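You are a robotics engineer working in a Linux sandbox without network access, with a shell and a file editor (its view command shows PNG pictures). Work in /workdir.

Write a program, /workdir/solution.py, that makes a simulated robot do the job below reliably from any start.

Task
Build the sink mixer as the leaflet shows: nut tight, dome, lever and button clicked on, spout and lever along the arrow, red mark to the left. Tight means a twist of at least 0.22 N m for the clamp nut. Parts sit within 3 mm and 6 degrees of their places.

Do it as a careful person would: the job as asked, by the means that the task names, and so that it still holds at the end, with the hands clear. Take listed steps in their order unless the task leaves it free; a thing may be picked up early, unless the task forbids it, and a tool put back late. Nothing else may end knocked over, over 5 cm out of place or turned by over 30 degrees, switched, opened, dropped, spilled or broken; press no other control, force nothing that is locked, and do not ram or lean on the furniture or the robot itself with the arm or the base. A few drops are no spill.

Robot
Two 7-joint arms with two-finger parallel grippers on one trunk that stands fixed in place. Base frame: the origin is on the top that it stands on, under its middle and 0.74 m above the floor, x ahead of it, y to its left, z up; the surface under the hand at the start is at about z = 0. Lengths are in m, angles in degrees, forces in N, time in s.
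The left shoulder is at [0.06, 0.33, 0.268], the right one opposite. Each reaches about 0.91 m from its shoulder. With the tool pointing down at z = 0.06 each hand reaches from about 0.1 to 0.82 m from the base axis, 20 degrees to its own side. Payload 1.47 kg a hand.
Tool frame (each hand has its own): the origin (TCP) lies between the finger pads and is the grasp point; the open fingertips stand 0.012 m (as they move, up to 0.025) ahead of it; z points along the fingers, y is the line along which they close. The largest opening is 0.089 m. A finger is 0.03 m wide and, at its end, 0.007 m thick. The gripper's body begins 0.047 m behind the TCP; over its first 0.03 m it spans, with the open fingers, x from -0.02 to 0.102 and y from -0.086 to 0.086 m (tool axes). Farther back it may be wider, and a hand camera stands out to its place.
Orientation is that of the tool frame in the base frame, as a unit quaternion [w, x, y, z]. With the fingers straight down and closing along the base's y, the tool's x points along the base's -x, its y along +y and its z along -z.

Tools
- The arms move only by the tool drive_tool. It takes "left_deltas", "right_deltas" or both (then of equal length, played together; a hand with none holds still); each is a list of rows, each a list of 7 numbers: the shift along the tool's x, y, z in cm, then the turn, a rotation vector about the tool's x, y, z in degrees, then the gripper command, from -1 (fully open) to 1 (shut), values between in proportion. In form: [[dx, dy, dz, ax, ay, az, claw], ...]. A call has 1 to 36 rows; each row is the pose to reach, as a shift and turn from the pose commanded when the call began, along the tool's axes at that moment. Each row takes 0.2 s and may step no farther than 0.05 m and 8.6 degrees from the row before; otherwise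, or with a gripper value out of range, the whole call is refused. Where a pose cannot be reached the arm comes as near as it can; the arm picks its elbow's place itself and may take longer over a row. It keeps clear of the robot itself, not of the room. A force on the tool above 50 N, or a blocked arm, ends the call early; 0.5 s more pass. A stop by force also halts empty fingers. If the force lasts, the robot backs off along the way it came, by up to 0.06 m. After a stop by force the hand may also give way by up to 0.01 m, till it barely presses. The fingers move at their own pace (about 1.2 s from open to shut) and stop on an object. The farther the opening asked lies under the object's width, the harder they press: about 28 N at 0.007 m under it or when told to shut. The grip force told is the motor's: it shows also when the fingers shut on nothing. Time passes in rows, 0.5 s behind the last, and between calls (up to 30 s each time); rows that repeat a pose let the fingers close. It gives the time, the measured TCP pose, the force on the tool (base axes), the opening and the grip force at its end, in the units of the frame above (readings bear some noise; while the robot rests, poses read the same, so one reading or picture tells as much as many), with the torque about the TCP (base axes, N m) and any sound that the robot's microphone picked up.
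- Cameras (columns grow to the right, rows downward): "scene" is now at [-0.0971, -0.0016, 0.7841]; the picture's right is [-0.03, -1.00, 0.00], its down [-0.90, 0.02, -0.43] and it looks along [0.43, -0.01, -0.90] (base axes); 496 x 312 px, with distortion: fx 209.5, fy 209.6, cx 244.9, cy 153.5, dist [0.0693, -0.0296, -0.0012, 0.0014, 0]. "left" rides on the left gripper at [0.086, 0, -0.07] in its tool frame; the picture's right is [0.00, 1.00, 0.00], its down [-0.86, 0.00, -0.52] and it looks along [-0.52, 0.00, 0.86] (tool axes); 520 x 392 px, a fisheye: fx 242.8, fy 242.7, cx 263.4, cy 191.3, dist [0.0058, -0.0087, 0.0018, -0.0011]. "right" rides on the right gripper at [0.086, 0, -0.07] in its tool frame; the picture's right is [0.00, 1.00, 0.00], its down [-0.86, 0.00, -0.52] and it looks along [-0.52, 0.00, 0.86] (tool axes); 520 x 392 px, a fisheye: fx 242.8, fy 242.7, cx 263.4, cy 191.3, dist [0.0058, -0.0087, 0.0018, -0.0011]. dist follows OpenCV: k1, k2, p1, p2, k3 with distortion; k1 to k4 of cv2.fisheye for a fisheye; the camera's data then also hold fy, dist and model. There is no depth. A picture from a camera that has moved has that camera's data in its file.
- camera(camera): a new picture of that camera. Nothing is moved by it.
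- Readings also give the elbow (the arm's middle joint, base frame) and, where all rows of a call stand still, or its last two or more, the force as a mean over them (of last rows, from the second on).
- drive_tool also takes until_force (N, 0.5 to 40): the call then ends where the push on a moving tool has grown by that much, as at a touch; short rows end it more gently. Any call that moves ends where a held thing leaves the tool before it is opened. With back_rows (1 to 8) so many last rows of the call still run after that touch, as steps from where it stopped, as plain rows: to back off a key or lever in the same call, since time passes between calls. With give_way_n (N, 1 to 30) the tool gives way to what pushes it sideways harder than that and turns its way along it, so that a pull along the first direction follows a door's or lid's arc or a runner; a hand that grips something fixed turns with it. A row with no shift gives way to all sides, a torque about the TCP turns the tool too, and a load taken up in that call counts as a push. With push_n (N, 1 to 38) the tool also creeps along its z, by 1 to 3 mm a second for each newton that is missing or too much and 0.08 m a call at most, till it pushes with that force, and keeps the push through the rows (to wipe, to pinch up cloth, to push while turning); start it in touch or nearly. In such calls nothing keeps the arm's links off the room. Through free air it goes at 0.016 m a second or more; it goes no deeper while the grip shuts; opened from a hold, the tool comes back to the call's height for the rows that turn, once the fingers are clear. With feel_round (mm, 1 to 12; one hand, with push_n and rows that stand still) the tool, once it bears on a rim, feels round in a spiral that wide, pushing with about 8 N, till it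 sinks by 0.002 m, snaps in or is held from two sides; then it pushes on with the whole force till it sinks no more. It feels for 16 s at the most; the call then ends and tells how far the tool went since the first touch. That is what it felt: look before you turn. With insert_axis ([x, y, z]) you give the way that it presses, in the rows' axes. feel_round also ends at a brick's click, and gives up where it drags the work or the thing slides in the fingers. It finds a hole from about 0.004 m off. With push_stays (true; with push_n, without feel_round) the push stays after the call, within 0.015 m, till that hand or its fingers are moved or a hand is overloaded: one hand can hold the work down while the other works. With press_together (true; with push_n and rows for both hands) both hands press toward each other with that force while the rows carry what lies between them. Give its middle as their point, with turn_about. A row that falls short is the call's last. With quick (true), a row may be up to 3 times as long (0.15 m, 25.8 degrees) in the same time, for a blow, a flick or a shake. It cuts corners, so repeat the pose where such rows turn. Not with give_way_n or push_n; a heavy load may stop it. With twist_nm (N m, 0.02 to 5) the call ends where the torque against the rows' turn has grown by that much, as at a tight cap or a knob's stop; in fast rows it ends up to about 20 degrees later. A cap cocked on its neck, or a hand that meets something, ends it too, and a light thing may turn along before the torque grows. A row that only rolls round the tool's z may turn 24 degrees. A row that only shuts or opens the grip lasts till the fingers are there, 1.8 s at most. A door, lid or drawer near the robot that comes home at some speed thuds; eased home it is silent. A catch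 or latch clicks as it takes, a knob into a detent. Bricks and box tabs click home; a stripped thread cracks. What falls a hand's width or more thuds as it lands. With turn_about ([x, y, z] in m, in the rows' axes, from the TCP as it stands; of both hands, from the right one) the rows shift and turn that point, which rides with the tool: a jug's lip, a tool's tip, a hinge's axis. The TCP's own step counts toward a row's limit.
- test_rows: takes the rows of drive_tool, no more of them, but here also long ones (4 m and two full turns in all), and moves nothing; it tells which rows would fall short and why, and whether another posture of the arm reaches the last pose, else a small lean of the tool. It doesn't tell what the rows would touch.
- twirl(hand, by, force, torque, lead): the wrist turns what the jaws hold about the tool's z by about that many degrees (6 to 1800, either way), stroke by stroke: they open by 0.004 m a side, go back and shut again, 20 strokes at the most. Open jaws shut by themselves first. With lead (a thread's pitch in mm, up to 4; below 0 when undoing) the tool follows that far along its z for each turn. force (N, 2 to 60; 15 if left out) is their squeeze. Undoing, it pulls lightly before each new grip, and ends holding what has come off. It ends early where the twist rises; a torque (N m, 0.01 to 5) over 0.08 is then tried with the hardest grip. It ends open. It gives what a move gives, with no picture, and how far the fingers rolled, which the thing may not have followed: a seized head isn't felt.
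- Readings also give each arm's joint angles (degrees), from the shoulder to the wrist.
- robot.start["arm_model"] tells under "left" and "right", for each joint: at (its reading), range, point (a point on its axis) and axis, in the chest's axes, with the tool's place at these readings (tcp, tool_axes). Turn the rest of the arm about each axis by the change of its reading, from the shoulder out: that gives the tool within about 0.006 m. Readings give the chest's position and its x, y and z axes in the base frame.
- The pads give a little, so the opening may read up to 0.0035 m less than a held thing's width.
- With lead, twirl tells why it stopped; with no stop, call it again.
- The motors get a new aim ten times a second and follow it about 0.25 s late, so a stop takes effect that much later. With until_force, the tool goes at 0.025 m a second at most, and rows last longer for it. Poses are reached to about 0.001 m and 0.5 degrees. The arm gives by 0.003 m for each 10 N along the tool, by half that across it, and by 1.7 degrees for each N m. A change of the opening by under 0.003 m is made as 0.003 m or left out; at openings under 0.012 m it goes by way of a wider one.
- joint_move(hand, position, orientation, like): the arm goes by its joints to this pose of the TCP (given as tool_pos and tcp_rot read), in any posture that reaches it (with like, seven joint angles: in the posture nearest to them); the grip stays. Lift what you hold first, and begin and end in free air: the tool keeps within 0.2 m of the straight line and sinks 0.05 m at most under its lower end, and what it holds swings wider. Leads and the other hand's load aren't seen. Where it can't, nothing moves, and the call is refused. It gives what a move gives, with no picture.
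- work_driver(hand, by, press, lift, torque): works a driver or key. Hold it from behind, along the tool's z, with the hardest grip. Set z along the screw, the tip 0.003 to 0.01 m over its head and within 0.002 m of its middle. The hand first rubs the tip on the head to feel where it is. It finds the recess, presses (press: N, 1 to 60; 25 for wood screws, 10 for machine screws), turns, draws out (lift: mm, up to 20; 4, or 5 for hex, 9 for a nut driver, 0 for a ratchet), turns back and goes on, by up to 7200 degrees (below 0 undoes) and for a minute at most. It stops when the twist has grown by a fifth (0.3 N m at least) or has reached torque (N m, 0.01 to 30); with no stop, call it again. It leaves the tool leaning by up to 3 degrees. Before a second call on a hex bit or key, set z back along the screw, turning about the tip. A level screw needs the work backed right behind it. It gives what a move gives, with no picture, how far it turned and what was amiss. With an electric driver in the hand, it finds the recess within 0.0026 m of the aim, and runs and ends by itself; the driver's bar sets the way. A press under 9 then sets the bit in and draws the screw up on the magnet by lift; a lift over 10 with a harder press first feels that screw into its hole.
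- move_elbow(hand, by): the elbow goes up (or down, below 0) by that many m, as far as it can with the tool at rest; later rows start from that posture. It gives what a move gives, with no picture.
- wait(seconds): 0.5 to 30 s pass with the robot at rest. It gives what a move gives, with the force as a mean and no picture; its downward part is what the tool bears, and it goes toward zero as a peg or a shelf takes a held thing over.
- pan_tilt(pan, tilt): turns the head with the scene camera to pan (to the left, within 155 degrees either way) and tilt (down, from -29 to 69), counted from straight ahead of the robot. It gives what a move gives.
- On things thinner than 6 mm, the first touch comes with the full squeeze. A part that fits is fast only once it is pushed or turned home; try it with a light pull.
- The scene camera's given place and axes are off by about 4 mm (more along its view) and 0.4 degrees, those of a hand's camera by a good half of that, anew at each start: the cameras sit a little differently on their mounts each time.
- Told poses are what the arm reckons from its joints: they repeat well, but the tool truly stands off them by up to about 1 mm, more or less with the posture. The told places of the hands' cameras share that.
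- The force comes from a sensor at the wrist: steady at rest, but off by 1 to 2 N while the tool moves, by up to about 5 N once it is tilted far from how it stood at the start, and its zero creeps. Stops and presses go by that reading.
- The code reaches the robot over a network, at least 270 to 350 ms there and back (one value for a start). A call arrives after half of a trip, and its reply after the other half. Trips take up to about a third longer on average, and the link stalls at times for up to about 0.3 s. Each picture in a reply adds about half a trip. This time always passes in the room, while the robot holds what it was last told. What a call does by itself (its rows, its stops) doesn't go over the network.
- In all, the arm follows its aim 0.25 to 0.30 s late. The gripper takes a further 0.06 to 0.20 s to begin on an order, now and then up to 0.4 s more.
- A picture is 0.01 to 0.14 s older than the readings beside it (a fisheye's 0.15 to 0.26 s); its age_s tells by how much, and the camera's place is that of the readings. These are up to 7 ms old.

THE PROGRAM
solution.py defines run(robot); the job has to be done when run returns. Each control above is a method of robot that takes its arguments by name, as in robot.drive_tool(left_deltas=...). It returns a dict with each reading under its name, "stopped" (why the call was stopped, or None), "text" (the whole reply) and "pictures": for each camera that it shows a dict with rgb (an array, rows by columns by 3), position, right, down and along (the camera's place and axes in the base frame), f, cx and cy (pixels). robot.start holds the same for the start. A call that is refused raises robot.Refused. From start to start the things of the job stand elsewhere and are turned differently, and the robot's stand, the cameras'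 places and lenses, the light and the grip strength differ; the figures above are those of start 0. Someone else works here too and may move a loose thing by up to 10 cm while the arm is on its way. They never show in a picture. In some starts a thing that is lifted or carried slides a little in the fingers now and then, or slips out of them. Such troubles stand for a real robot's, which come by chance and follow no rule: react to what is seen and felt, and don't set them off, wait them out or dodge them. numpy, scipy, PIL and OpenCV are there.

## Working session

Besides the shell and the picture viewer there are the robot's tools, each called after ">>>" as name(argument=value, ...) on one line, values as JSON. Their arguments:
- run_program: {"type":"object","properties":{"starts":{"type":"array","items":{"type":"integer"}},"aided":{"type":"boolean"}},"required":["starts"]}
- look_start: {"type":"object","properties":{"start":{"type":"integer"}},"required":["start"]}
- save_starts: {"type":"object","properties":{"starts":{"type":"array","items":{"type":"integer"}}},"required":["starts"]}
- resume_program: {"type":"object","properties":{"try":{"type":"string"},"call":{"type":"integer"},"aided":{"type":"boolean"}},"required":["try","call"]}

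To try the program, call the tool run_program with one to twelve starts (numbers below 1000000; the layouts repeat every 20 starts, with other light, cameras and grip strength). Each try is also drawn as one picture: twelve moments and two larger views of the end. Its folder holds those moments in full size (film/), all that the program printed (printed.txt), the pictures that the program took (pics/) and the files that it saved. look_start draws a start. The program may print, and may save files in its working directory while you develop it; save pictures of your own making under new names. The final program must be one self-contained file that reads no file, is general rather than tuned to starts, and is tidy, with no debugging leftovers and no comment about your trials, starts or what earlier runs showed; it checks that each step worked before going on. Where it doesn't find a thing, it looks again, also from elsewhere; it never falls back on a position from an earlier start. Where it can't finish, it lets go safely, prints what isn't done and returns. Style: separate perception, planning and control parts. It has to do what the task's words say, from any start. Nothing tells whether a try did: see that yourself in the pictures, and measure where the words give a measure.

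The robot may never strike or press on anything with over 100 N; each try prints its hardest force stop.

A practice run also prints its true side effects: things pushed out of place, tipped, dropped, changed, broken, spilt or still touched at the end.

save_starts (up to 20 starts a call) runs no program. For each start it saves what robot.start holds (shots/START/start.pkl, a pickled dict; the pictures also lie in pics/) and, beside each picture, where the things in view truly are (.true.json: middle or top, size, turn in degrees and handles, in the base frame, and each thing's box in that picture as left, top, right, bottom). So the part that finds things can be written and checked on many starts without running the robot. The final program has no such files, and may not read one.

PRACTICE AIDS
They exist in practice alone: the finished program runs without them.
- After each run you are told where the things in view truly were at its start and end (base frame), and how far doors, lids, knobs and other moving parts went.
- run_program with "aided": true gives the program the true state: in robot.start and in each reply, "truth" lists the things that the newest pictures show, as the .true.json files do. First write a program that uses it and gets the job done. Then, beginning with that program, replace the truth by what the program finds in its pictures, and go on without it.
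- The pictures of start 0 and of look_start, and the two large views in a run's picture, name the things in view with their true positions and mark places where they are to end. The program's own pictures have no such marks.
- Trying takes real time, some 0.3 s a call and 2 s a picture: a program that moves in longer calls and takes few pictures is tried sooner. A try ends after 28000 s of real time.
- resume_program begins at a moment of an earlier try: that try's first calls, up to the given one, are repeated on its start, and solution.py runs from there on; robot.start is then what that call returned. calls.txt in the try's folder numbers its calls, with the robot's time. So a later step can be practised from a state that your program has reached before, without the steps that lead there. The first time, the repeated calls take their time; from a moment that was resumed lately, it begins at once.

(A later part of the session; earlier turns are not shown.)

```bash
cd /workdir && cat src/c_perception.py
```

```text
# ======================================================================================
# Perception
# ======================================================================================

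HOUSING_ROWS = 322, 378  # the gripper's white housing may show from the first row on and fills the second
LENS_RADIUS = 250        # pixels of the fisheye's image circle that are used
PAINTS = ("chrome", "white", "plate", "cream", "brass", "blue", "red", "black")


def camera_pose(picture):
    axes = np.column_stack([picture["right"], picture["down"], picture["along"]])
    return make_pose(picture["position"], Rotation.from_matrix(axes).as_matrix())


@dataclass(eq=False)
class Camera:
    """How a hand camera sits: as told in the tool frame, and its measured departure from that."""
    mount: np.ndarray
    error: np.ndarray = field(default_factory=lambda: np.zeros(6))


def paint_maps(colour):
    """How much each pixel of a white-balanced picture looks like each of the PAINTS."""
    red, green, blue = np.moveaxis(np.log(colour + 0.03), -1, 0)
    cool, light = blue - red, colour.mean(-1)
    grey = ramp(cool, -0.28, -0.1) * ramp(cool, 0.5, 0.3)
    return np.stack([grey * ramp(light, 0.25, 0.45), grey * ramp(light, 0.5, 0.8),
                     grey * ramp(light, 0.8, 0.6), ramp(light, 0.7, 1.0), ramp(green - blue, 0.4, 0.65),
                     ramp(cool, 0.2, 0.5), ramp(red - green, 0.25, 0.5), ramp(light, 0.35, 0.2)], -1)


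def gradients(colour):
    """How hue and lightness change along the picture's rows and down its columns."""
    red, green, blue = np.moveaxis(np.log(cv2.GaussianBlur(colour, (0, 0), 0.6) + 0.25), -1, 0)
    channels = np.stack([1.5 * (blue - red), 1.5 * (red - green), green], -1)
    return [cv2.Sobel(channels, cv2.CV_32F, *order, scale=1 / 8) for order in ((1, 0), (0, 1))]


def lookup(image, pixels):
    flat = pixels.reshape(-1, pixels.shape[-2], 2).astype(np.float32)
    return cv2.remap(image, flat, None, cv2.INTER_LINEAR).reshape(pixels.shape[:-1] + image.shape[2:])


class View:
    """One picture of a hand camera, with the fingers that stand in it."""

    def __init__(self, picture, camera, tcp, opening):
        self.camera = camera
        self.picture, self.opening = picture, opening  # dev
        self.tool = make_pose(tcp, (camera_pose(picture) @ invert(camera.mount))[:3, :3])
        self.fingers = Thing(Model("fingers", finger_solids(opening)), self.tool)
        self.focal = np.array([picture["f"], picture["fy"]])
        self.centre = np.array([picture["cx"], picture["cy"]])
        self.distortion = np.r_[1, picture["dist"]][::-1]
        rgb = np.asarray(picture["rgb"], np.float32)
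        white = np.median(rgb[HOUSING_ROWS[1]:, 220:300], (0, 1))
        self.colour = rgb / (170 * white / white.mean())
        self.paints, self.gradients = paint_maps(self.colour), gradients(self.colour)

    @property
    def pose(self):
        return self.tool @ self.camera.mount @ nudge(self.camera.error)

    @property
    def eye(self):
        return self.pose[:3, 3]

    def project(self, points):
        seen = apply(invert(self.pose), points)
        radius = norm(seen[..., :2]) + 1e-12
        angle = np.arctan2(radius, seen[..., 2])
        scale = angle * np.polyval(self.distortion, angle ** 2) / radius
        return self.centre + self.focal * seen[..., :2] * scale[..., None]

    def sees(self, points, things):
        pixels = self.project(points)
        seen = (norm(pixels - self.centre) < LENS_RADIUS) & (pixels[:, 1] > 4) & (pixels[:, 1] < HOUSING_ROWS[0])
        for thing in (self.fingers, *things):
            seen[seen] = ~thing.hides(points[seen], self.eye)
        return seen

    def edges(self, thing, others):
        """The thing's visible edge samples in its own frame: rows of a point and a direction."""
        edges = thing.model.edges(apply(invert(thing.pose), self.eye))
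        return edges[self.sees(apply(thing.pose, edges[:, :3]), (thing, *others))]

    def trace(self, pose, edges):
        """Where edge samples fall in the picture, and the direction across them there."""
        pixels = self.project(apply(pose, edges[:, :3]))
        along = self.project(apply(pose, edges[:, :3] + 0.1 * MM * edges[:, 3:])) - pixels
        return pixels, along[..., ::-1] * (-1, 1) / norm(along)[..., None]

    def contrast(self, pixels, across):
        """How much of an edge there is at the pixels that runs square to the given directions."""
        dx, dy = (lookup(image, pixels) for image in self.gradients)
        cos, sin = across[..., :1], across[..., 1:]
        return (norm(dx * cos + dy * sin) - norm(dy * cos - dx * sin)).clip(0)

    def nearest_edges(self, pose, edges, reach):
        """For each edge sample the likeliest edge within so many pixels: place, direction across, weight."""
        pixels, across = self.trace(pose, edges)
        steps = np.linspace(-reach, reach, 25)
        profile = self.contrast(pixels[:, None] + steps[:, None] * across[:, None], across[:, None])
        before, middle, after = profile[:, :-2], profile[:, 1:-1], profile[:, 2:]
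        peaks = (middle > before) & (middle >= after)
        merit = peaks * clarity(middle) * np.exp(-(steps[1:-1] / reach) ** 2)
        best = merit.argmax(1)
        return pixels + steps[best + 1, None] * across, across, merit.max(1)


def clarity(contrast):
    """From 0 for grain and noise to 1 for a plain edge."""
    return contrast ** 2 / (contrast ** 2 + 0.04 ** 2)


def edge_support(views, thing, others=()):
    """The share of the thing's visible edges that the pictures show, nearer pictures counting more."""
    shown = total = 1e-9
    for view in views:
        edges = view.edges(thing, others)
        if len(edges):
            weight = norm(view.eye - thing.position) ** -2
            shown += weight * view.nearest_edges(thing.pose, edges, 1.2)[2].sum()
            total += weight * len(edges)
    return shown / total if total > 1 else 0.0


def paint_evidence(views, thing, others):
    """How well the thing's visible paints show in the pictures, each paint counting the same."""
    points, _, paints = thing.model.skin
    points, total = apply(thing.pose, points), 0
    for view in views:
        seen = view.sees(points, (thing, *others))
        shown = lookup(view.paints, view.project(points))
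        for paint in set(paints):
            total += ((shown[:, PAINTS.index(paint)] - 0.25) * seen)[paints == paint].mean()
    return total


def best_edges(views, thing, ranges, others=(), frame=None):
    """The thing, nudged by that mix of six ranges (in the frame, else its own) whose edges show best."""
    frame = thing.pose if frame is None else frame
    poses = frame @ np.array([nudge(change) for change in product(*ranges)]) @ invert(frame) @ thing.pose
    score = np.zeros(len(poses))
    for view in views:
        edges = view.edges(thing, others)
        if len(edges):
            score += clarity(view.contrast(*view.trace(poses, edges))).sum(1) / norm(view.eye - thing.position) ** 2
    return Thing(thing.model, poses[score.argmax()]) if score.any() else thing


def around(reach, step):
    count = round(reach / step)
    return np.arange(-count, count + 1) * step


def fit_edges(views, thing, leeway, others=(), frame=None, camera=None, reaches=(4, 3, 2, 2, 1.5, 1.5)):
    """The thing, moved till its edges lie on those in the pictures.

    leeway tells how far it may be off in each of the six ways of nudge, in the given frame or
    else its own. If a camera is given, how that sits is measured along with it.
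    """
    frame = thing.pose if frame is None else frame
    leeway = np.r_[leeway, (3, 3, 4, 0.3, 0.3, 0.3) if camera else (0,) * 6]
    free = np.flatnonzero(leeway)
    change = np.r_[np.zeros(6), camera.error if camera else np.zeros(6)]

    def moved(change):
        if camera:
            camera.error = change[6:]
        return Thing(thing.model, frame @ nudge(change[:6]) @ invert(frame) @ thing.pose)

    def misses(change):
        pose = moved(change).pose
        return np.concatenate([((view.project(apply(pose, edges[:, :3])) - found) * across).sum(1)
                               for view, edges, found, across, _ in matches])

    visible = [(view, edges) for view in views if len(edges := view.edges(thing, others))]
    for reach in reaches if visible else ():
        matches = [(view, edges, *view.nearest_edges(moved(change).pose, edges, reach)) for view, edges in visible]
        miss = misses(change)
        slopes = np.column_stack([(misses(change + 0.01 * np.eye(12)[i]) - miss) / 0.01 for i in free])
        merit, step = np.concatenate([match[-1] for match in matches]), np.zeros(len(free))
        for _ in range(5):
            weighted = slopes.T * merit / (1 + ((miss + slopes @ step) / (0.3 * reach)) ** 2)
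            step = -np.linalg.solve(weighted @ slopes + np.diag(leeway[free] ** -2.0),
                                    weighted @ miss + change[free] / leeway[free] ** 2)
        change[free] += step
    return moved(change)


class Overview:
    """Pictures laid onto level planes, to search a stretch of the table for a model's paints."""
    COARSE = 5

    def __init__(self, views, low, high, cell, screens=()):
        self.views, self.cell, self.screens, self.levels = views, cell, screens, {}
        counts = np.ceil((np.asarray(high) - low) / cell / self.COARSE).astype(int)
        self.coarse = low + (np.moveaxis(np.indices(counts), 0, -1) + 0.5) * self.COARSE * cell
        self.grid = self.enlarged(self.coarse)

    def enlarged(self, image):
        return cv2.resize(image.astype(np.float32), None, fx=self.COARSE, fy=self.COARSE)

    def level(self, height):
        """The maps of all paints at about this height, as the nearest pictures show them."""
        index = round(height / self.cell)
        if index not in self.levels:
            points = np.dstack([self.coarse, np.full(self.coarse.shape[:2], index * self.cell)])
            paints, total = 0, 1e-6
            for view in self.views:
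                seen = view.sees(points.reshape(-1, 3), self.screens).reshape(points.shape[:2])
                weight = (self.enlarged(seen) > 0.99) * self.enlarged(norm(points - view.eye) ** -4)
                paints = paints + lookup(view.paints, self.enlarged(view.project(points))) * weight[..., None]
                total = total + weight
            self.levels[index] = np.moveaxis(paints, -1, 0) / total
        return self.levels[index]

    def scores(self, marks, margin):
        """For each cell, the weighted sum of the paints that lie at the marks round it."""
        points, paints, weights = marks
        rows, columns = np.array(self.grid.shape[:2]) - 2 * margin
        total = np.zeros((rows, columns), np.float32)
        cells = np.round(points[:, :2] / self.cell).astype(int) + margin
        for (i, j), height, paint, weight in zip(cells, points[:, 2], paints, weights):
            total += np.float32(weight) * self.level(height)[paint, i:i + rows, j:j + columns]
        return total

    def search(self, model, rest, headings=None, count=4):
        """The best places for a model that lies in the pose rest, turned any way: (score, thing) pairs."""
        points, paints, weights = stencil(model, rest)
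        middle = np.r_[(points[:, :2].min(0) + points[:, :2].max(0)) / 2, 0]
        radius = norm((points - middle)[:, :2]).max()
        if headings is None:
            upright = model.round and abs(rest[2, 2]) > 0.99
            headings = [0] if upright else spread(0, 360, min(30, np.degrees(2.5 * self.cell / radius)))
        margin = int(radius / self.cell) + 1
        maps = np.array([self.scores(((points - middle) @ spin("z", angle).T, paints, weights), margin)
                         for angle in headings])
        best, found = maps.max(0), []
        for _ in range(count):
            i, j = np.unravel_index(best.argmax(), best.shape)
            place = make_pose(np.r_[self.grid[i + margin, j + margin], 0], spin("z", headings[maps[:, i, j].argmax()]))
            found.append((float(best[i, j]), Thing(model, place @ shifted(rest, -middle))))
            cv2.circle(best, (int(j), int(i)), int(0.02 / self.cell), -1, -1)
        return found


def stencil(model, rest):
    """Marks for a lying model: its paints where it shows from above, and their lack just beside it."""
    points, normals, paints = model.skin
    points, footprint = apply(rest, points), apply(rest, model.points)[:, :2]
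    shown = (normals @ rest[2, :3] > 0.5) & ~Thing(model, rest).hides(points, np.array([0, 0, 99.0]))
    random = np.random.default_rng(0)
    inner = random.permutation(np.flatnonzero(shown))[:120]
    points, paints = points[inner], np.array([PAINTS.index(paint) for paint in paints[inner]])
    beside = random.uniform(footprint.min(0) - 0.015, footprint.max(0) + 0.015, (4000, 2))
    gap = cdist(beside, footprint).min(1) - model.step
    beside = beside[(gap > 2 * MM) & (gap < 7 * MM)][:len(points)]
    heights = points[cdist(beside, points[:, :2]).argmin(1), 2]
    return (np.r_[points, np.c_[beside, heights]], np.r_[paints, paints[:len(beside)]],
            np.r_[np.full(len(points), 1 / len(points)), np.full(len(beside), -1 / len(beside))])


def nearest_views(views, thing, others, count=4):
    points = thing.points[::10]
    return sorted(views, key=lambda view: -view.sees(points, others).mean() / norm(view.eye - thing.position))[:count]


def settle(views, thing, others):
    """A roughly known thing that lies on something level, measured closely."""
    views, level = nearest_views(views, thing, others), make_pose(thing.position)
    thing = best_edges(views, thing, (around(9, 1.5), around(9, 1.5), [0], [0], [0], [0]), others, level)
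    if thing.model in (CARTRIDGE, BUTTON):
        turns = [Thing(thing.model, thing.pose @ nudge((0, 0, 0, 0, 0, angle))) for angle in range(0, 360, 6)]
        thing = max(turns, key=lambda turn: paint_evidence(views, turn, others))
    return fit_edges(views, thing, (3, 3, 0, 0, 0, 0 if thing.model.round else 4), others, make_pose(thing.position))


def find_body(views):
    overview = Overview(views, np.array([-0.05, -0.55]), (0.85, 0.55), 6 * MM)
    score, body = overview.search(BODY, np.eye(4), count=1)[0]
    body = fit_edges(views, body, (10, 10, 0, 0, 0, 5), reaches=(20, 14, 10, 8, 5))
    return body if score > 0.5 else None


def calibrate(views, body):
    """Measures how the views' camera sits, and returns the body as that camera's arm reckons it."""
    body = fit_edges(views, body, (10, 10, 0, 0, 0, 5), reaches=(12, 8, 5))
    body = fit_edges(views, body, (10, 10, 0, 0, 0, 5), camera=views[0].camera, reaches=(6, 5, 4, 3, 2, 1.5, 1.5))
    return body if edge_support(views, body) > 0.35 else None


def find_leaflet(views, body):
    """The leaflet, which stands somewhere behind the body and faces the robot."""
    overview = Overview(views, body.position[:2] - (0.15, 0.6), body.position[:2] + (0.65, 0.6), 6 * MM, [body])
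    found = overview.search(LEAFLET_FOOT, np.eye(4), headings=around(24, 2), count=6)
    upright = make_pose(axes=spin("x", 90))
    fits = [fit_edges(views, Thing(LEAFLET, foot.pose @ upright), (15, 0, 15, 0, 3, 0), [body], reaches=(12, 8, 5, 3, 2))
            for _, foot in found]
    support, best = max((edge_support(views, fit, [body]), index) for index, fit in enumerate(fits))
    return fits[best] if support > 0.2 else None


def overlaps(thing, other):
    points = thing.points
    return (other.distance(points[points[:, 2] > points[:, 2].mean()]) < 3 * MM).mean() > 0.2


def find_part(overview, model, rests, known):
    """The best-fitting thing of this model that lies in one of the given ways, apart from known things."""
    found = [pair for rest in rests for pair in overview.search(model, rest, count=6)]
    found = [(score, thing) for score, thing in sorted(found, key=lambda pair: -pair[0])
             if score > 0.3 and not any(overlaps(thing, other) for other in known)]
    best, merit = None, 0.2
    for score, thing in found[:4]:
        if score > 0.75 * found[0][0] or not best:
            thing = settle(overview.views, thing, known)
            support = edge_support(nearest_views(overview.views, thing, known), thing, known)
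            LOG("cand", model.name, round(score, 2), round(support, 2), thing.position * 1000, round(heading(thing.pose[:, 0]), 1))
            if support > 0.3 and score * support > merit:
                best, merit = thing, score * support
    return best


def find_rest(rings):
    """The wooden rest, where two slip rings still lie on it."""
    first, second = (ring.position for ring in rings)
    if min(first[2], second[2]) > 0.01 and norm(first - second) < 0.1:
        return Thing(RING_REST, make_pose((first + second) * (0.5, 0.5, 0), spin("z", heading(first - second))))


def measure_body(view, body, others):
    """The body as the arm reckons it in its present posture."""
    return fit_edges([view], body, (0.7, 0.7, 0.7, 0.1, 0.1, 0.1), others, make_pose(view.tool[:3, 3]),
                     reaches=(3, 2, 1.5, 1.5))


def measure_held(view, thing, others):
    """Where a held thing is that was expected at its pose; it may have slid and swung between the pads."""
    pads = make_pose(thing.position, view.tool[:3, :3])
    twist = 0 if thing.model.round else 3
    kept = fit_edges([view], thing, (2, 0.5, 0.2, 0.2, 0.3, twist), others, pads)
    slid = best_edges([view], thing, (around(15, 1), [0], around(15, 1.5), [0], around(9, 3), [0]), others, pads)
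    slid = fit_edges([view], slid, (3, 0.5, 3, 0.2, 3, twist), others, make_pose(slid.position, view.tool[:3, :3]))
    supports = [edge_support([view], fit, others) for fit in (kept, slid)]
    LOG("held", thing.model.name, np.round(supports, 2), *(offset(pads, make_pose(f.position, f.pose[:3, :3] @ thing.pose[:3, :3].T @ pads[:3, :3])) for f in (kept, slid)))
    return (slid if supports[1] > 1.2 * supports[0] else kept) if max(supports) > 0.2 else None


def measure_height(view, thing, others, reach):
    """A part on the mixer, which may have stayed up to reach above its expected pose; None if it doesn't show."""
    heights = np.arange(-2, reach / MM + 1)
    candidates = [Thing(thing.model, raised(thing.pose, height * MM)) for height in heights[::2]]
    best = max(candidates, key=lambda candidate: edge_support([view], candidate, others))
    best = fit_edges([view], best, (0.3, 0.3, 2, 0.5, 0.5, 0 if thing.model.round else 5), others, reaches=(3, 2, 1.5, 1.5))
    LOG("height", thing.model.name, offset(thing.pose, best.pose), round(edge_support([view], thing, others), 2), round(edge_support([view], best, others), 2))
    return best if edge_support([view], best, others) > 0.2 else None
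```

```bash
cd /workdir && cat src/d_planning.py
```

```text
# ======================================================================================
# Planning
# ======================================================================================

@dataclass(frozen=True)
class Hold:
    """A place where an upright part can be held."""
    width: float            # between the pads
    tips: float             # height of the fingertips on the part
    along: float = 0.0      # how far out on its arm; there the pads have to lie along the arm
    cost: float = 0.0


@dataclass(frozen=True)
class Pinch:
    """A place where a fallen part can be held, which leaves room for the other hand's hold."""
    width: float
    height: float           # of the pads' middle on the part
    along: float = 0.0
    across: tuple = None    # the line along which the pads close, unless it is any diameter


@dataclass(frozen=True, eq=False)
class Part:
    """One step of the leaflet. Heights are those of the part's underside above the table."""
    model: Model
    holds: tuple
    seat: float             # where it comes to rest on the mixer
    home: float             # where it ends once it is fastened
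    pinches: tuple = ()
    falls: tuple = ()       # other ways in which it can lie: a roll about x, then a pitch about y
    facing: float = None    # the hand's heading, from the part's, that shows the camera most
    slides: bool = False    # it slides down the column by itself
    press: float = None     # the opening of the fingertips that click it home


PARTS = (
    Part(BASE_RING, (Hold(0.058, 0.001),), 0.030, 0.030, (Pinch(0.058, 0.003),), ((180, 0),), slides=True),
    Part(SLIP_RING, (Hold(0.050, 0.001),), 0.0853, 0.0853, slides=True),
    Part(SPOUT, (Hold(0.024, 0.016, along=0.06),), 0.0903, 0.0903,
         (Pinch(0.024, 0.03, 0.105, (0, 1, 0)), Pinch(0.016, 0.03, 0.105, (0, 0, 1))),
         ((180, 1.5), (90, 4.4), (-90, 4.4)), facing=0),
    Part(SLIP_RING, (Hold(0.050, 0.001),), 0.1325, 0.1325, slides=True),
    Part(CARTRIDGE, (Hold(0.0244, 0.037),), 0.116, 0.116, (Pinch(0.035, 0.009),), ((0, -90),), facing=180),
    Part(NUT, (Hold(0.050, 0.003),), 0.145, 0.139, (Pinch(0.050, 0.006),), ((180, 0), (0, -90))),
    Part(DOME, (Hold(0.050, 0.001),), 0.1523, 0.151, (Pinch(0.050, 0.005),), ((180, 0),), press=0.028),
    Part(LEVER, (Hold(0.044, 0.005), Hold(0.016, 0.009, along=0.043, cost=8)), 0.170, 0.169,
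         (Pinch(0.016, 0.022, 0.06, (0, 1, 0)), Pinch(0.008, 0.022, 0.06, (0, 0, 1))),
         ((180, 0), (90, 7.7), (-90, 7.7)), facing=0, press=0.026),
    Part(BUTTON, (Hold(0.016, 0.009),), 0.191, 0.189, (Pinch(0.016, -0.001), Pinch(0.016, -0.009)),
         ((180, 0), (0, -90)), press=0.0))

SHOULDERS = {"left": np.array([0.06, 0.33, 0.268]), "right": np.array([0.06, -0.33, 0.268])}
UPPER_ARM, FOREARM, WRIST = np.array([[0.0525, 0, 0.293], [-0.0775, 0, 0.3425], [-0.076, 0, 0.2468]])
JOINT_RANGES = np.array([[-160, 160], [-110, 110], [-110, 110], [30, 174], [-110, 110], [0, 170], [-167, 167]])
MIRROR = {"left": -1, "right": 1}
OTHER = {"left": "right", "right": "left"}
LEANS = (0, 15, -15, 25, -30, -45)
TRAVEL_HEIGHT = 0.28    # an empty hand clears everything on the table
LOOK_HEIGHT = 0.08      # above a grasp
HOVER = 0.02            # above the mixer
MEETING = np.array([0.45, 0, 0.36])     # where one hand gives a part to the other
STANDOFF = 0.1


def pointing_down(yaw, lean=0):
    """Tool axes with the camera opposite the heading yaw; a positive lean lowers the camera's side."""
    return spin("z", yaw) @ spin("y", -lean) @ np.diag([-1.0, 1.0, -1.0])


def backed(pose, distance):
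    return pose @ make_pose((0, 0, -distance))


def tool_pose(hand, joints):
    s, q = MIRROR[hand], joints
    upper = spin("z", s * q[0]) @ spin("y", q[1]) @ spin("z", s * q[2])
    lower = upper @ spin("y", q[3])
    wrist = lower @ spin("z", s * q[4]) @ spin("y", q[5])
    return make_pose(SHOULDERS[hand] + upper @ UPPER_ARM + lower @ FOREARM + wrist @ WRIST,
                     wrist @ spin("z", s * q[6] - 180))


def posture(hand, pose):
    """Joint angles that reach the pose with the elbow up and the wrist least twisted, or None."""
    s = MIRROR[hand]
    q7, back = np.array(list(product(range(-166, 167, 2), (1, -1)))).T
    wrist = pose[:3, :3] @ spin("z", 180 - s * q7)
    span = pose[:3, 3] - wrist @ WRIST - SHOULDERS[hand]
    local = np.einsum("nji,nj->ni", wrist, span)
    upper, lower = norm(UPPER_ARM), norm(FOREARM)
    with np.errstate(invalid="ignore"):
        bend = np.arccos((norm(span) ** 2 - upper ** 2 - lower ** 2) / (2 * upper * lower))
        q4 = np.degrees(bend + np.arcsin(UPPER_ARM[0] / upper) - np.arcsin(FOREARM[0] / lower))
        arm = spin("y", -q4) @ UPPER_ARM + FOREARM
        q5 = np.degrees(np.arcsin(-local[:, 1] / arm[:, 0]))
    q6 = np.degrees(np.arctan2(arm[:, 0] * np.cos(np.radians(q5)), arm[:, 2]) - np.arctan2(local[:, 0], local[:, 2]))
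    shoulder = wrist @ spin("y", -q6) @ spin("z", -q5) @ spin("y", -q4)
    q2 = back * np.degrees(np.arccos(np.clip(shoulder[:, 2, 2], -1, 1)))
    q1 = np.degrees(np.arctan2(back * shoulder[:, 1, 2], back * shoulder[:, 0, 2]))
    q3 = np.degrees(np.arctan2(back * shoulder[:, 2, 1], -back * shoulder[:, 2, 0]))
    joints = np.c_[s * q1, q2, s * q3, q4, s * q5, wrap(q6), q7]
    joints = joints[np.all((joints > JOINT_RANGES[:, 0]) & (joints < JOINT_RANGES[:, 1]), 1)]
    return joints[np.argmin(abs(joints[:, 2]) + abs(joints[:, 4]))] if len(joints) else None


def strain(hand, poses):
    """A cost for following the poses in turn; infinite if one is out of reach or the wrist would jump."""
    joints = [posture(hand, pose) for pose in poses]
    if any(row is None for row in joints) or abs(np.diff(joints, axis=0))[:, 4:].max() > 60:
        return np.inf
    worst = abs(np.array(joints)).max(0)
    return 4 * ramp(worst[6], 140, 167) + 3 * ramp(worst[3], 160, 174) + ((worst[[2, 4]] / 30) ** 2).sum()


def from_shoulder(hand, position):
    return (position - SHOULDERS[hand]) * (1, 1, 0)


def remoteness(hand, position):
    """A cost for working at this place with this hand: far from its shoulder, or near the other arm."""
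    return 6 * norm(from_shoulder(hand, position)) + 30 * ramp(norm(from_shoulder(OTHER[hand], position)), 0.3, 0.2)


def stage_over(hand, pose):
    """Where an empty hand arrives from afar: above the pose, though not too near its own shoulder."""
    away = from_shoulder(hand, pose[:3, 3])
    return shifted(pose, away * max(0, 0.3 / norm(away) - 1) + (0, 0, max(0, TRAVEL_HEIGHT - pose[2, 3])))


class Obstacles:
    """Points on all the things that a hand and its load have to keep clear of."""

    def __init__(self, things):
        points = np.concatenate([thing.points for thing in things])
        self.points = points[np.unique(np.round(points / (2.5 * MM)), axis=0, return_index=True)[1]]

    def gap(self, *things):
        gaps = [0.05]
        for thing in things:
            points, own = apply(invert(thing.pose), self.points), thing.model.points
            near = points[np.all((points > own.min(0) - 0.03) & (points < own.max(0) + 0.03), 1)]
            gaps += [thing.model.distance(near).min()] if len(near) else []
        return min(gaps)


def sweep(start, end, turn):
    """Poses at the start's height that lead to above the end, turning about the vertical on the way."""
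    way = (end - start)[:3, 3] * (1, 1, 0)
    count = int(max(norm(way) / 0.025, abs(turn) / 8)) + 1
    return [shifted(turned(start, turn * share), way * share) for share in np.linspace(0, 1, count + 1)]


def route(start, end, turn, hand, load, obstacles):
    """A carrying path that rises just as far as it has to; the load's pose is given in the tool frame."""
    path, height = [], 0.025
    for pose in sweep(start, end, turn):
        while height < 0.3:
            lifted = raised(pose, height)
            if obstacles.gap(Thing(hand, lifted), Thing(load.model, lifted @ load.pose)) > 0.9 * HOVER:
                break
            height += 0.01
        if path and lifted[2, 3] > path[-1][2, 3] + MM:
            path.append(raised(path[-1], lifted[2, 3] - path[-1][2, 3]))
        path.append(lifted)
    return path + [end]


@dataclass(eq=False)
class Transfer:
    """How a hand takes a part and where it goes with it."""
    hand: str
    grip: np.ndarray        # the tool's pose in the part's frame
    width: float
    opening: float
    cost: float
    turn: float = 0.0       # of the part, on the way
    path: tuple = ()        # the tool's way in outline, from the grasp on
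    meeting: np.ndarray = None      # a fallen part's pose where the other hand takes it
    relay: "Transfer" = None        # how that hand takes it


def grips(part):
    """The ways to hold an upright part: (cost, width, the tool's pose in the part's frame)."""
    for hold in part.holds:
        for yaw, lean in product((0, 180) if hold.along else range(0, 360, 15), LEANS):
            axes = pointing_down(yaw, lean)
            off_centre = 0 if hold.along else 9 * MM * np.sign(lean)
            corner = (15 * MM - abs(off_centre)) * abs(np.sin(np.radians(lean)))
            tips = np.array([hold.along, 0, hold.tips + corner]) - axes[:, 0] * off_centre
            cost = hold.cost + abs(lean) / 5 + (0 if part.facing is None else abs(wrap(yaw - part.facing)) / 30)
            yield cost, hold.width, make_pose(tips - axes[:, 2] * fingertip(hold.width), axes)


def pinches(part, thing):
    """The ways to hold a fallen part from above, in the form that grips gives."""
    down = -thing.pose[2, :3]
    for pinch in part.pinches:
        lines = np.outer((1, -1), pinch.across) if pinch.across else spin("z", range(0, 360, 15))[:, :, 1]
        for across, lean, depth in product(lines[abs(lines @ down) < 0.2], LEANS, (7, 5, 3, 1)):
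            ahead = unit(down - across * (across @ down))
            axes = np.column_stack([np.cross(across, ahead), across, ahead]) @ spin("y", lean)
            tips = np.array([pinch.along, 0, pinch.height]) + ahead * depth * MM
            yield abs(lean) / 5 - depth / 2, pinch.width, make_pose(tips - axes[:, 2] * fingertip(pinch.width), axes)


def grasps(choices, thing, obstacles, failed=()):
    """Transfers for those choices of a grip that have room and are unlike the failed ones, the cheapest first."""
    itself, found = Obstacles([thing]), []
    for cost, width, grip in choices:
        pose = thing.pose @ grip
        closed = Thing(hand_model(width + 0.004), pose)
        if not 0.5 * MM < itself.gap(closed) < 3 * MM or closed.points[:, 2].min() < 0:
            continue
        for room, cramped in ((0.018, 0), (0.008, 3)):
            hand = hand_model(width + room)
            gap = min(obstacles.gap(Thing(hand, raised(pose, height))) for height in (0, 0.04, LOOK_HEIGHT))
            if gap > 2.5 * MM and itself.gap(Thing(hand, pose)) > 2 * MM:
                cost += cramped + 6 * ramp(gap, 0.012, 0.002)
                found += [Transfer(side, grip, width, width + room, cost + remoteness(side, pose[:3, 3]))
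                          for side in HANDS
                          if not any(side == tried and abs(offset(pose, other)).max() < 20 for tried, other in failed)]
                break
    return sorted(found, key=lambda transfer: transfer.cost)


def cheapest(transfers, thing, obstacles, onward):
    """The best of the transfers, each completed in the ways that onward yields; None if none can be followed."""
    best, least = None, np.inf
    for transfer in transfers:
        if transfer.cost >= least:
            break
        grasp = thing.pose @ transfer.grip
        stage = stage_over(transfer.hand, grasp)
        halfway = Thing(hand_model(transfer.opening), (stage + raised(grasp, LOOK_HEIGHT)) / 2)
        if obstacles.gap(halfway) > 5 * MM and strain(transfer.hand, [stage, grasp]) < np.inf:
            for whole in onward(transfer, grasp):
                whole.cost += strain(whole.hand, [stage, *whole.path]) if whole.cost < least else 0
                if whole.cost < least:
                    best, least = whole, whole.cost
    return best


def plan_transfer(part, thing, goal, obstacles, failed):
    """How to bring an upright part to the goal pose."""
    needed = float(wrap(heading(goal[:, 0]) - heading(thing.pose[:, 0])))

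    def onward(transfer, grasp):
        for turn in (0, 45, -45, 90, -90) if part.model.round else (needed, needed - np.copysign(360, needed)):
            end = make_pose(goal[:3, 3], spin("z", heading(thing.pose[:, 0]) + turn)) @ transfer.grip
            if obstacles.gap(Thing(hand_model(transfer.width + 0.01), end)) > 2 * MM:
                path = (grasp, *sweep(raised(grasp, 0.04), end, turn)[::3], raised(end, 0.1), end)
                yield replace(transfer, turn=turn, path=path, cost=transfer.cost + abs(turn) / 90)

    return cheapest(grasps(grips(part), thing, obstacles, failed), thing, obstacles, onward)


def plan_swivel(spout, thing, turn, obstacles, failed):
    """How to swing the built-in spout round by its far end."""
    def onward(transfer, grasp):
        path = [turned(thing.pose, angle) @ transfer.grip for angle in np.linspace(0, turn, 12)]
        hand = hand_model(transfer.opening)
        if obstacles.gap(*(Thing(hand, pose) for pose in path + [raised(path[-1], LOOK_HEIGHT)])) > 5 * MM:
            yield replace(transfer, path=tuple(path))

    choices = grips(replace(spout, holds=(Hold(0.024, 0.024, along=0.135),), facing=None))
    return cheapest(grasps(choices, thing, obstacles, failed), thing, obstacles, onward)


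def meetings(left, right):
    """Poses of a part in which the two hands, with these grips on it, come from their own sides."""
    across = unit(right[:3, 2] - left[:3, 2])
    up = unit(np.cross(across, left[:3, 0] + left[:3, 1] / 3))
    for roll in range(0, 360, 20):
        axes = spin("y", roll) @ np.array([np.cross(across, up), across, up])
        if (axes @ left[:3, 2])[2] < 0.05 and (axes @ right[:3, 2])[2] < 0.05:
            yield make_pose(MEETING - axes @ (left + right)[:3, 3] / 2, axes)


def plan_righting(part, thing, obstacles, failed):
    """How to pick a fallen part up and give it to the other hand, which can then hold it upright."""
    takes = [take for take in sorted(grips(part), key=lambda take: take[0]) if abs(take[2][2, 2]) > 0.99]

    def onward(transfer, grasp):
        giver = Obstacles([Thing(hand_model(transfer.width + room), transfer.grip) for room in (0, 0.01)])
        for cost, width, grip in takes:
            gap = giver.gap(*(Thing(hand_model(width + room), backed(grip, distance))
                              for room, distance in ((0, 0), (0.014, 0), (0.014, 0.02), (0.014, 0.05))))
            if gap > 2 * MM:
                both = {transfer.hand: transfer.grip, OTHER[transfer.hand]: grip}
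                options = [(sum(strain(hand, [backed(pose @ both[hand], STANDOFF), pose @ both[hand]])
                                for hand in HANDS), pose) for pose in meetings(both["left"], both["right"])]
                effort, meeting = min(options, key=lambda option: option[0], default=(np.inf, None))
                cost += transfer.cost + 3 * ramp(gap, 0.01, 0.002) + effort / 10
                yield replace(transfer, cost=cost, path=(grasp,), meeting=meeting,
                              relay=Transfer(OTHER[transfer.hand], grip, width, width + 0.014, 0))

    return cheapest(grasps(pinches(part, thing), thing, obstacles, failed)[:24], thing, obstacles, onward)


def free_spot(hand, tool, load, opening, obstacles):
    """Where to stand a held part, with room round it: the tool's pose there and its turn on the way."""
    now = tool @ load.pose
    spots = product(np.arange(0.2, 0.53, 0.04), np.arange(-0.44, 0.45, 0.04), (0, 45, -45, 90, -90, 135, -135))
    spots = [(np.array([x, y, 0]), turn) for x, y, turn in spots if norm(from_shoulder(hand, (x, y, 0))) > 0.28]
    spots.sort(key=lambda spot: remoteness(hand, spot[0]) + 6 * norm(spot[0] - now[:3, 3]) + abs(spot[1]) / 60)
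    for room in (0.028, 0.008):
        for place, turn in spots:
            stood = Thing(load.model, make_pose(place, spin("z", heading(now[:, 0]) + turn)))
            end = stood.pose @ invert(load.pose)
            if (obstacles.gap(stood) > room
                    and obstacles.gap(*(Thing(hand_model(opening), raised(end, z)) for z in (0, 0.05, 0.1))) > room / 2
                    and strain(hand, [*sweep(tool, end, turn)[::3], end]) < 8):
                return end, turn
    raise Trouble(f"there is no free place for the {load.model.name}")
```

```bash
cd /workdir && cat src/e_control.py
```

```text
# ======================================================================================
# Control
# ======================================================================================

WIDEST = 0.0887         # the opening of a gripper
GIVE = 0.13 * MM        # how far the arm gives sideways for each newton


class Arm:
    """One arm with its gripper, camera, wrist sensor and the microphone."""

    def __init__(self, robot, hand):
        self.robot, self.hand, self.reading = robot, hand, dict(robot.start)
        self.camera = Camera(invert(self.pose) @ camera_pose(robot.start["pictures"][hand]))
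        self.aim, self.claw = self.pose, -1.0       # what the arm and its fingers were last told
        self.load = None                            # the held thing, with its pose in the tool frame
        self.load_width = 0.0
        self.clicks = 0

    def read(self, name):
        return np.array(self.reading[f"{self.hand}_{name}"], float)

    @property
    def pose(self):
        return make_pose(self.read("tool_pos"), Rotation.from_quat(np.roll(self.read("tcp_rot"), -1)).as_matrix())

    @property
    def opening(self):
        return float(self.read("width"))

    @property
    def carried(self):
        return Thing(self.load.model, self.pose @ self.load.pose)

    def call(self, control, aim=None, **arguments):
        """Calls a control that moves the arm to aim, if that is known; returns why it stopped early, if it did."""
        try:
            reply = getattr(self.robot, control)(**arguments)
        except self.robot.Refused as refusal:
            LOG("   refused", control, refusal)
            raise Refusal(f"the {self.hand} arm refused a move: {refusal}") from None
        self.reading.update(reply)
        self.aim = self.pose if aim is None or reply["stopped"] else aim
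        self.clicks += any("snap" in row or "click" in row for row in reply["text"].split("\n") if "heard" in row)
        LOG("  ", self.hand[0], control[:5], self.reading["clock"], self.read("tool_pos") * 1000, "w", self.opening, "F", self.read("wrist_force"), {k: v for k, v in arguments.items() if k[-6:] != "deltas" and k not in ("hand", "position", "orientation", "like", "insert_axis")} or "", [r[:130] for r in reply["text"].split("\n") if r and "joints allow" not in r and not r.startswith(("left_", "right_", "clock", "chest", "head "))] or "")
        if self.load and (self.opening < self.load_width - 0.005 or "left the tool" in (reply["stopped"] or "")):
            lost, self.load = self.carried, None
            raise Lost(f"the {lost.model.name} slipped out of the fingers", lost.position)
        return reply["stopped"]

    def look(self):
        picture = self.robot.camera(camera=self.hand)["pictures"][self.hand]
        return View(picture, self.camera, self.read("tool_pos"), self.opening)

    def deltas(self, poses):
        rows = [[*(offset(self.aim, pose) * (0.1, 0.1, 0.1, 1, 1, 1)).tolist(), self.claw] for pose in poses]
        return {f"{self.hand}_deltas": rows}

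    def rows(self, poses, **options):
        return self.call("drive_tool", None if "push_n" in options else poses[-1], **self.deltas(poses), **options)

    def reaches(self, path):
        """Whether the robot finds that the arm could follow the path."""
        text = self.robot.test_rows(**self.deltas(path))["text"]
        LOG("   test", text[:200])
        return "fall short" not in text

    def drive(self, path, step, **options):
        """Follows the path in rows of at most this step; returns why it stopped early, if it did."""
        poses = [self.aim]
        for pose in path:
            start, change = poses[-1], offset(poses[-1], pose)
            count = int(max(norm(change[:3]) * MM / step, norm(change[3:]) / 7.5)) + 1
            poses += [start @ nudge(change * (index + 1) / count) for index in range(count)]
        for first in range(1, len(poses), 22):
            batch = poses[first:first + 22]
            if stopped := self.rows(batch + batch[-1:], **options):
                return stopped
            miss = offset(self.pose, batch[-1])
            if norm(miss[:3]) > 5 or norm(miss[3:]) > 1.5:
                self.aim = self.pose
                return "it fell short"

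    def move(self, *path, step=0.035):
        if stopped := self.drive(path, step):
            raise Trouble(f"the {self.hand} arm was stopped: {stopped}")

    def align(self, pose):
        """Comes down on to a pose, so that what the arm leaves undone of a move is only in the height."""
        self.move(raised(pose, 0.007), raised(pose, 0.003), step=0.02)
        self.aim = shifted(self.aim, (self.pose - self.aim)[:3, 3] * (1, 1, 0))
        self.move(pose)

    def creep(self, pose, step=0.003, force=5):
        """Moves slowly to the pose or to a touch; tells whether it got there, or very nearly."""
        self.drive([pose], step, until_force=force)
        return norm(self.pose[:3, 3] - pose[:3, 3]) < 2.5 * MM

    def rise(self, height):
        """Goes straight up; fingers that come off something may end a move early."""
        for _ in range(3):
            if self.aim[2, 3] > height - MM or not self.drive([raised(self.aim, height - self.aim[2, 3])], 0.025):
                return
        raise Trouble(f"the {self.hand} arm could not rise")

    def swing(self, pose):
        """Goes to a pose through free air, joint by joint."""
        joints = posture(self.hand, pose)
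        if joints is None:
            raise Trouble(f"a pose is beyond the {self.hand} arm's reach")
        self.take_posture(joints)

    def take_posture(self, joints, splits=3):
        """Goes to a posture, in halves where the whole way is refused."""
        pose, now = tool_pose(self.hand, joints), self.read("joint angles")
        turn = np.roll(Rotation.from_matrix(pose[:3, :3]).as_quat(), 1)
        try:
            if stopped := self.call("joint_move", pose, hand=self.hand, position=pose[:3, 3].tolist(),
                                    orientation=turn.tolist(), like=joints.tolist()):
                raise Trouble(f"the {self.hand} arm was stopped: {stopped}")
        except Refusal:
            if not splits:
                raise
            self.take_posture((now + joints) / 2, splits - 1)
            self.take_posture(joints, splits - 1)

    def ascend(self):
        """Goes up to the travelling height."""
        if self.pose[2, 3] < TRAVEL_HEIGHT - 0.01:
            self.rise(0.1)
            self.move(stage_over(self.hand, self.aim))

    def travel(self, pose):
        """Takes the empty hand to a pose by way of the travelling height."""
        self.ascend()
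        self.swing(stage_over(self.hand, pose))
        if norm(self.pose[:3, 3] - pose[:3, 3]) > 0.005:
            self.move(pose)

    def open(self, opening):
        self.load = None
        claw = float(np.clip(1 - 2 * opening / WIDEST, -1, 1))
        if claw != self.claw:
            self.claw = claw
            self.rows([self.aim])

    def grasp(self, thing, width):
        """Shuts the fingers on the thing, which they centre between them."""
        before = self.opening
        self.open(0)
        if abs(self.opening - width) > 0.004:
            self.open(before)
            raise Trouble(f"the fingers did not shut on the {thing.model.name}")
        pose = invert(self.pose) @ thing.pose
        pose[1, 3] -= apply(pose, thing.model.points)[:, 1].mean() if abs(pose[1, 2]) > 0.5 else pose[1, 3]
        self.load, self.load_width = Thing(thing.model, pose), self.opening

    def release(self):
        self.open(self.load_width + 0.012)

    def downward(self):
        return (-self.pose[2, :3]).tolist()

    def feel(self):
        """Feels round with the held part, which bears on a rim, till it sinks in."""
        self.rows([self.aim] * 4, push_n=8, feel_round=3, insert_axis=self.downward())

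    def wriggle(self, degrees):
        """Turns the held part about its axis under a light push."""
        about = make_pose(self.carried.position)
        turns = [about @ make_pose(axes=spin("z", angle)) @ invert(about) @ self.aim
                 for angle in np.linspace(0, degrees, abs(degrees) + 1)]
        self.rows(turns + turns[-1:] * 3, push_n=5, insert_axis=self.downward())

    def press(self, limit):
        """Pushes straight down from a touch, a little harder each time, till it clicks or the force is at the limit."""
        clicks, start = self.clicks, self.aim
        free, push = self.read("wrist_force"), np.zeros(3)
        while self.clicks == clicks and push[2] < limit and self.aim[2, 3] > start[2, 3] - 0.03:
            step = np.r_[push[:2] * GIVE, -np.clip((limit - push[2]) / 6, 1.1, 2.2) * MM]
            if self.rows([shifted(self.aim, step)] * 2):
                break
            push = self.read("wrist_force") - free
        self.drive([start], 0.004)

    def twirl(self, degrees, torque):
        """Turns what stands between the fingers clockwise; tells whether the twist rose to the torque."""
        stopped = self.call("twirl", hand=self.hand, by=degrees, force=20, torque=torque, lead=np.copysign(2, degrees))
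        self.claw = float(1 - 2 * self.opening / WIDEST)
        return "torque" in (stopped or "")
```

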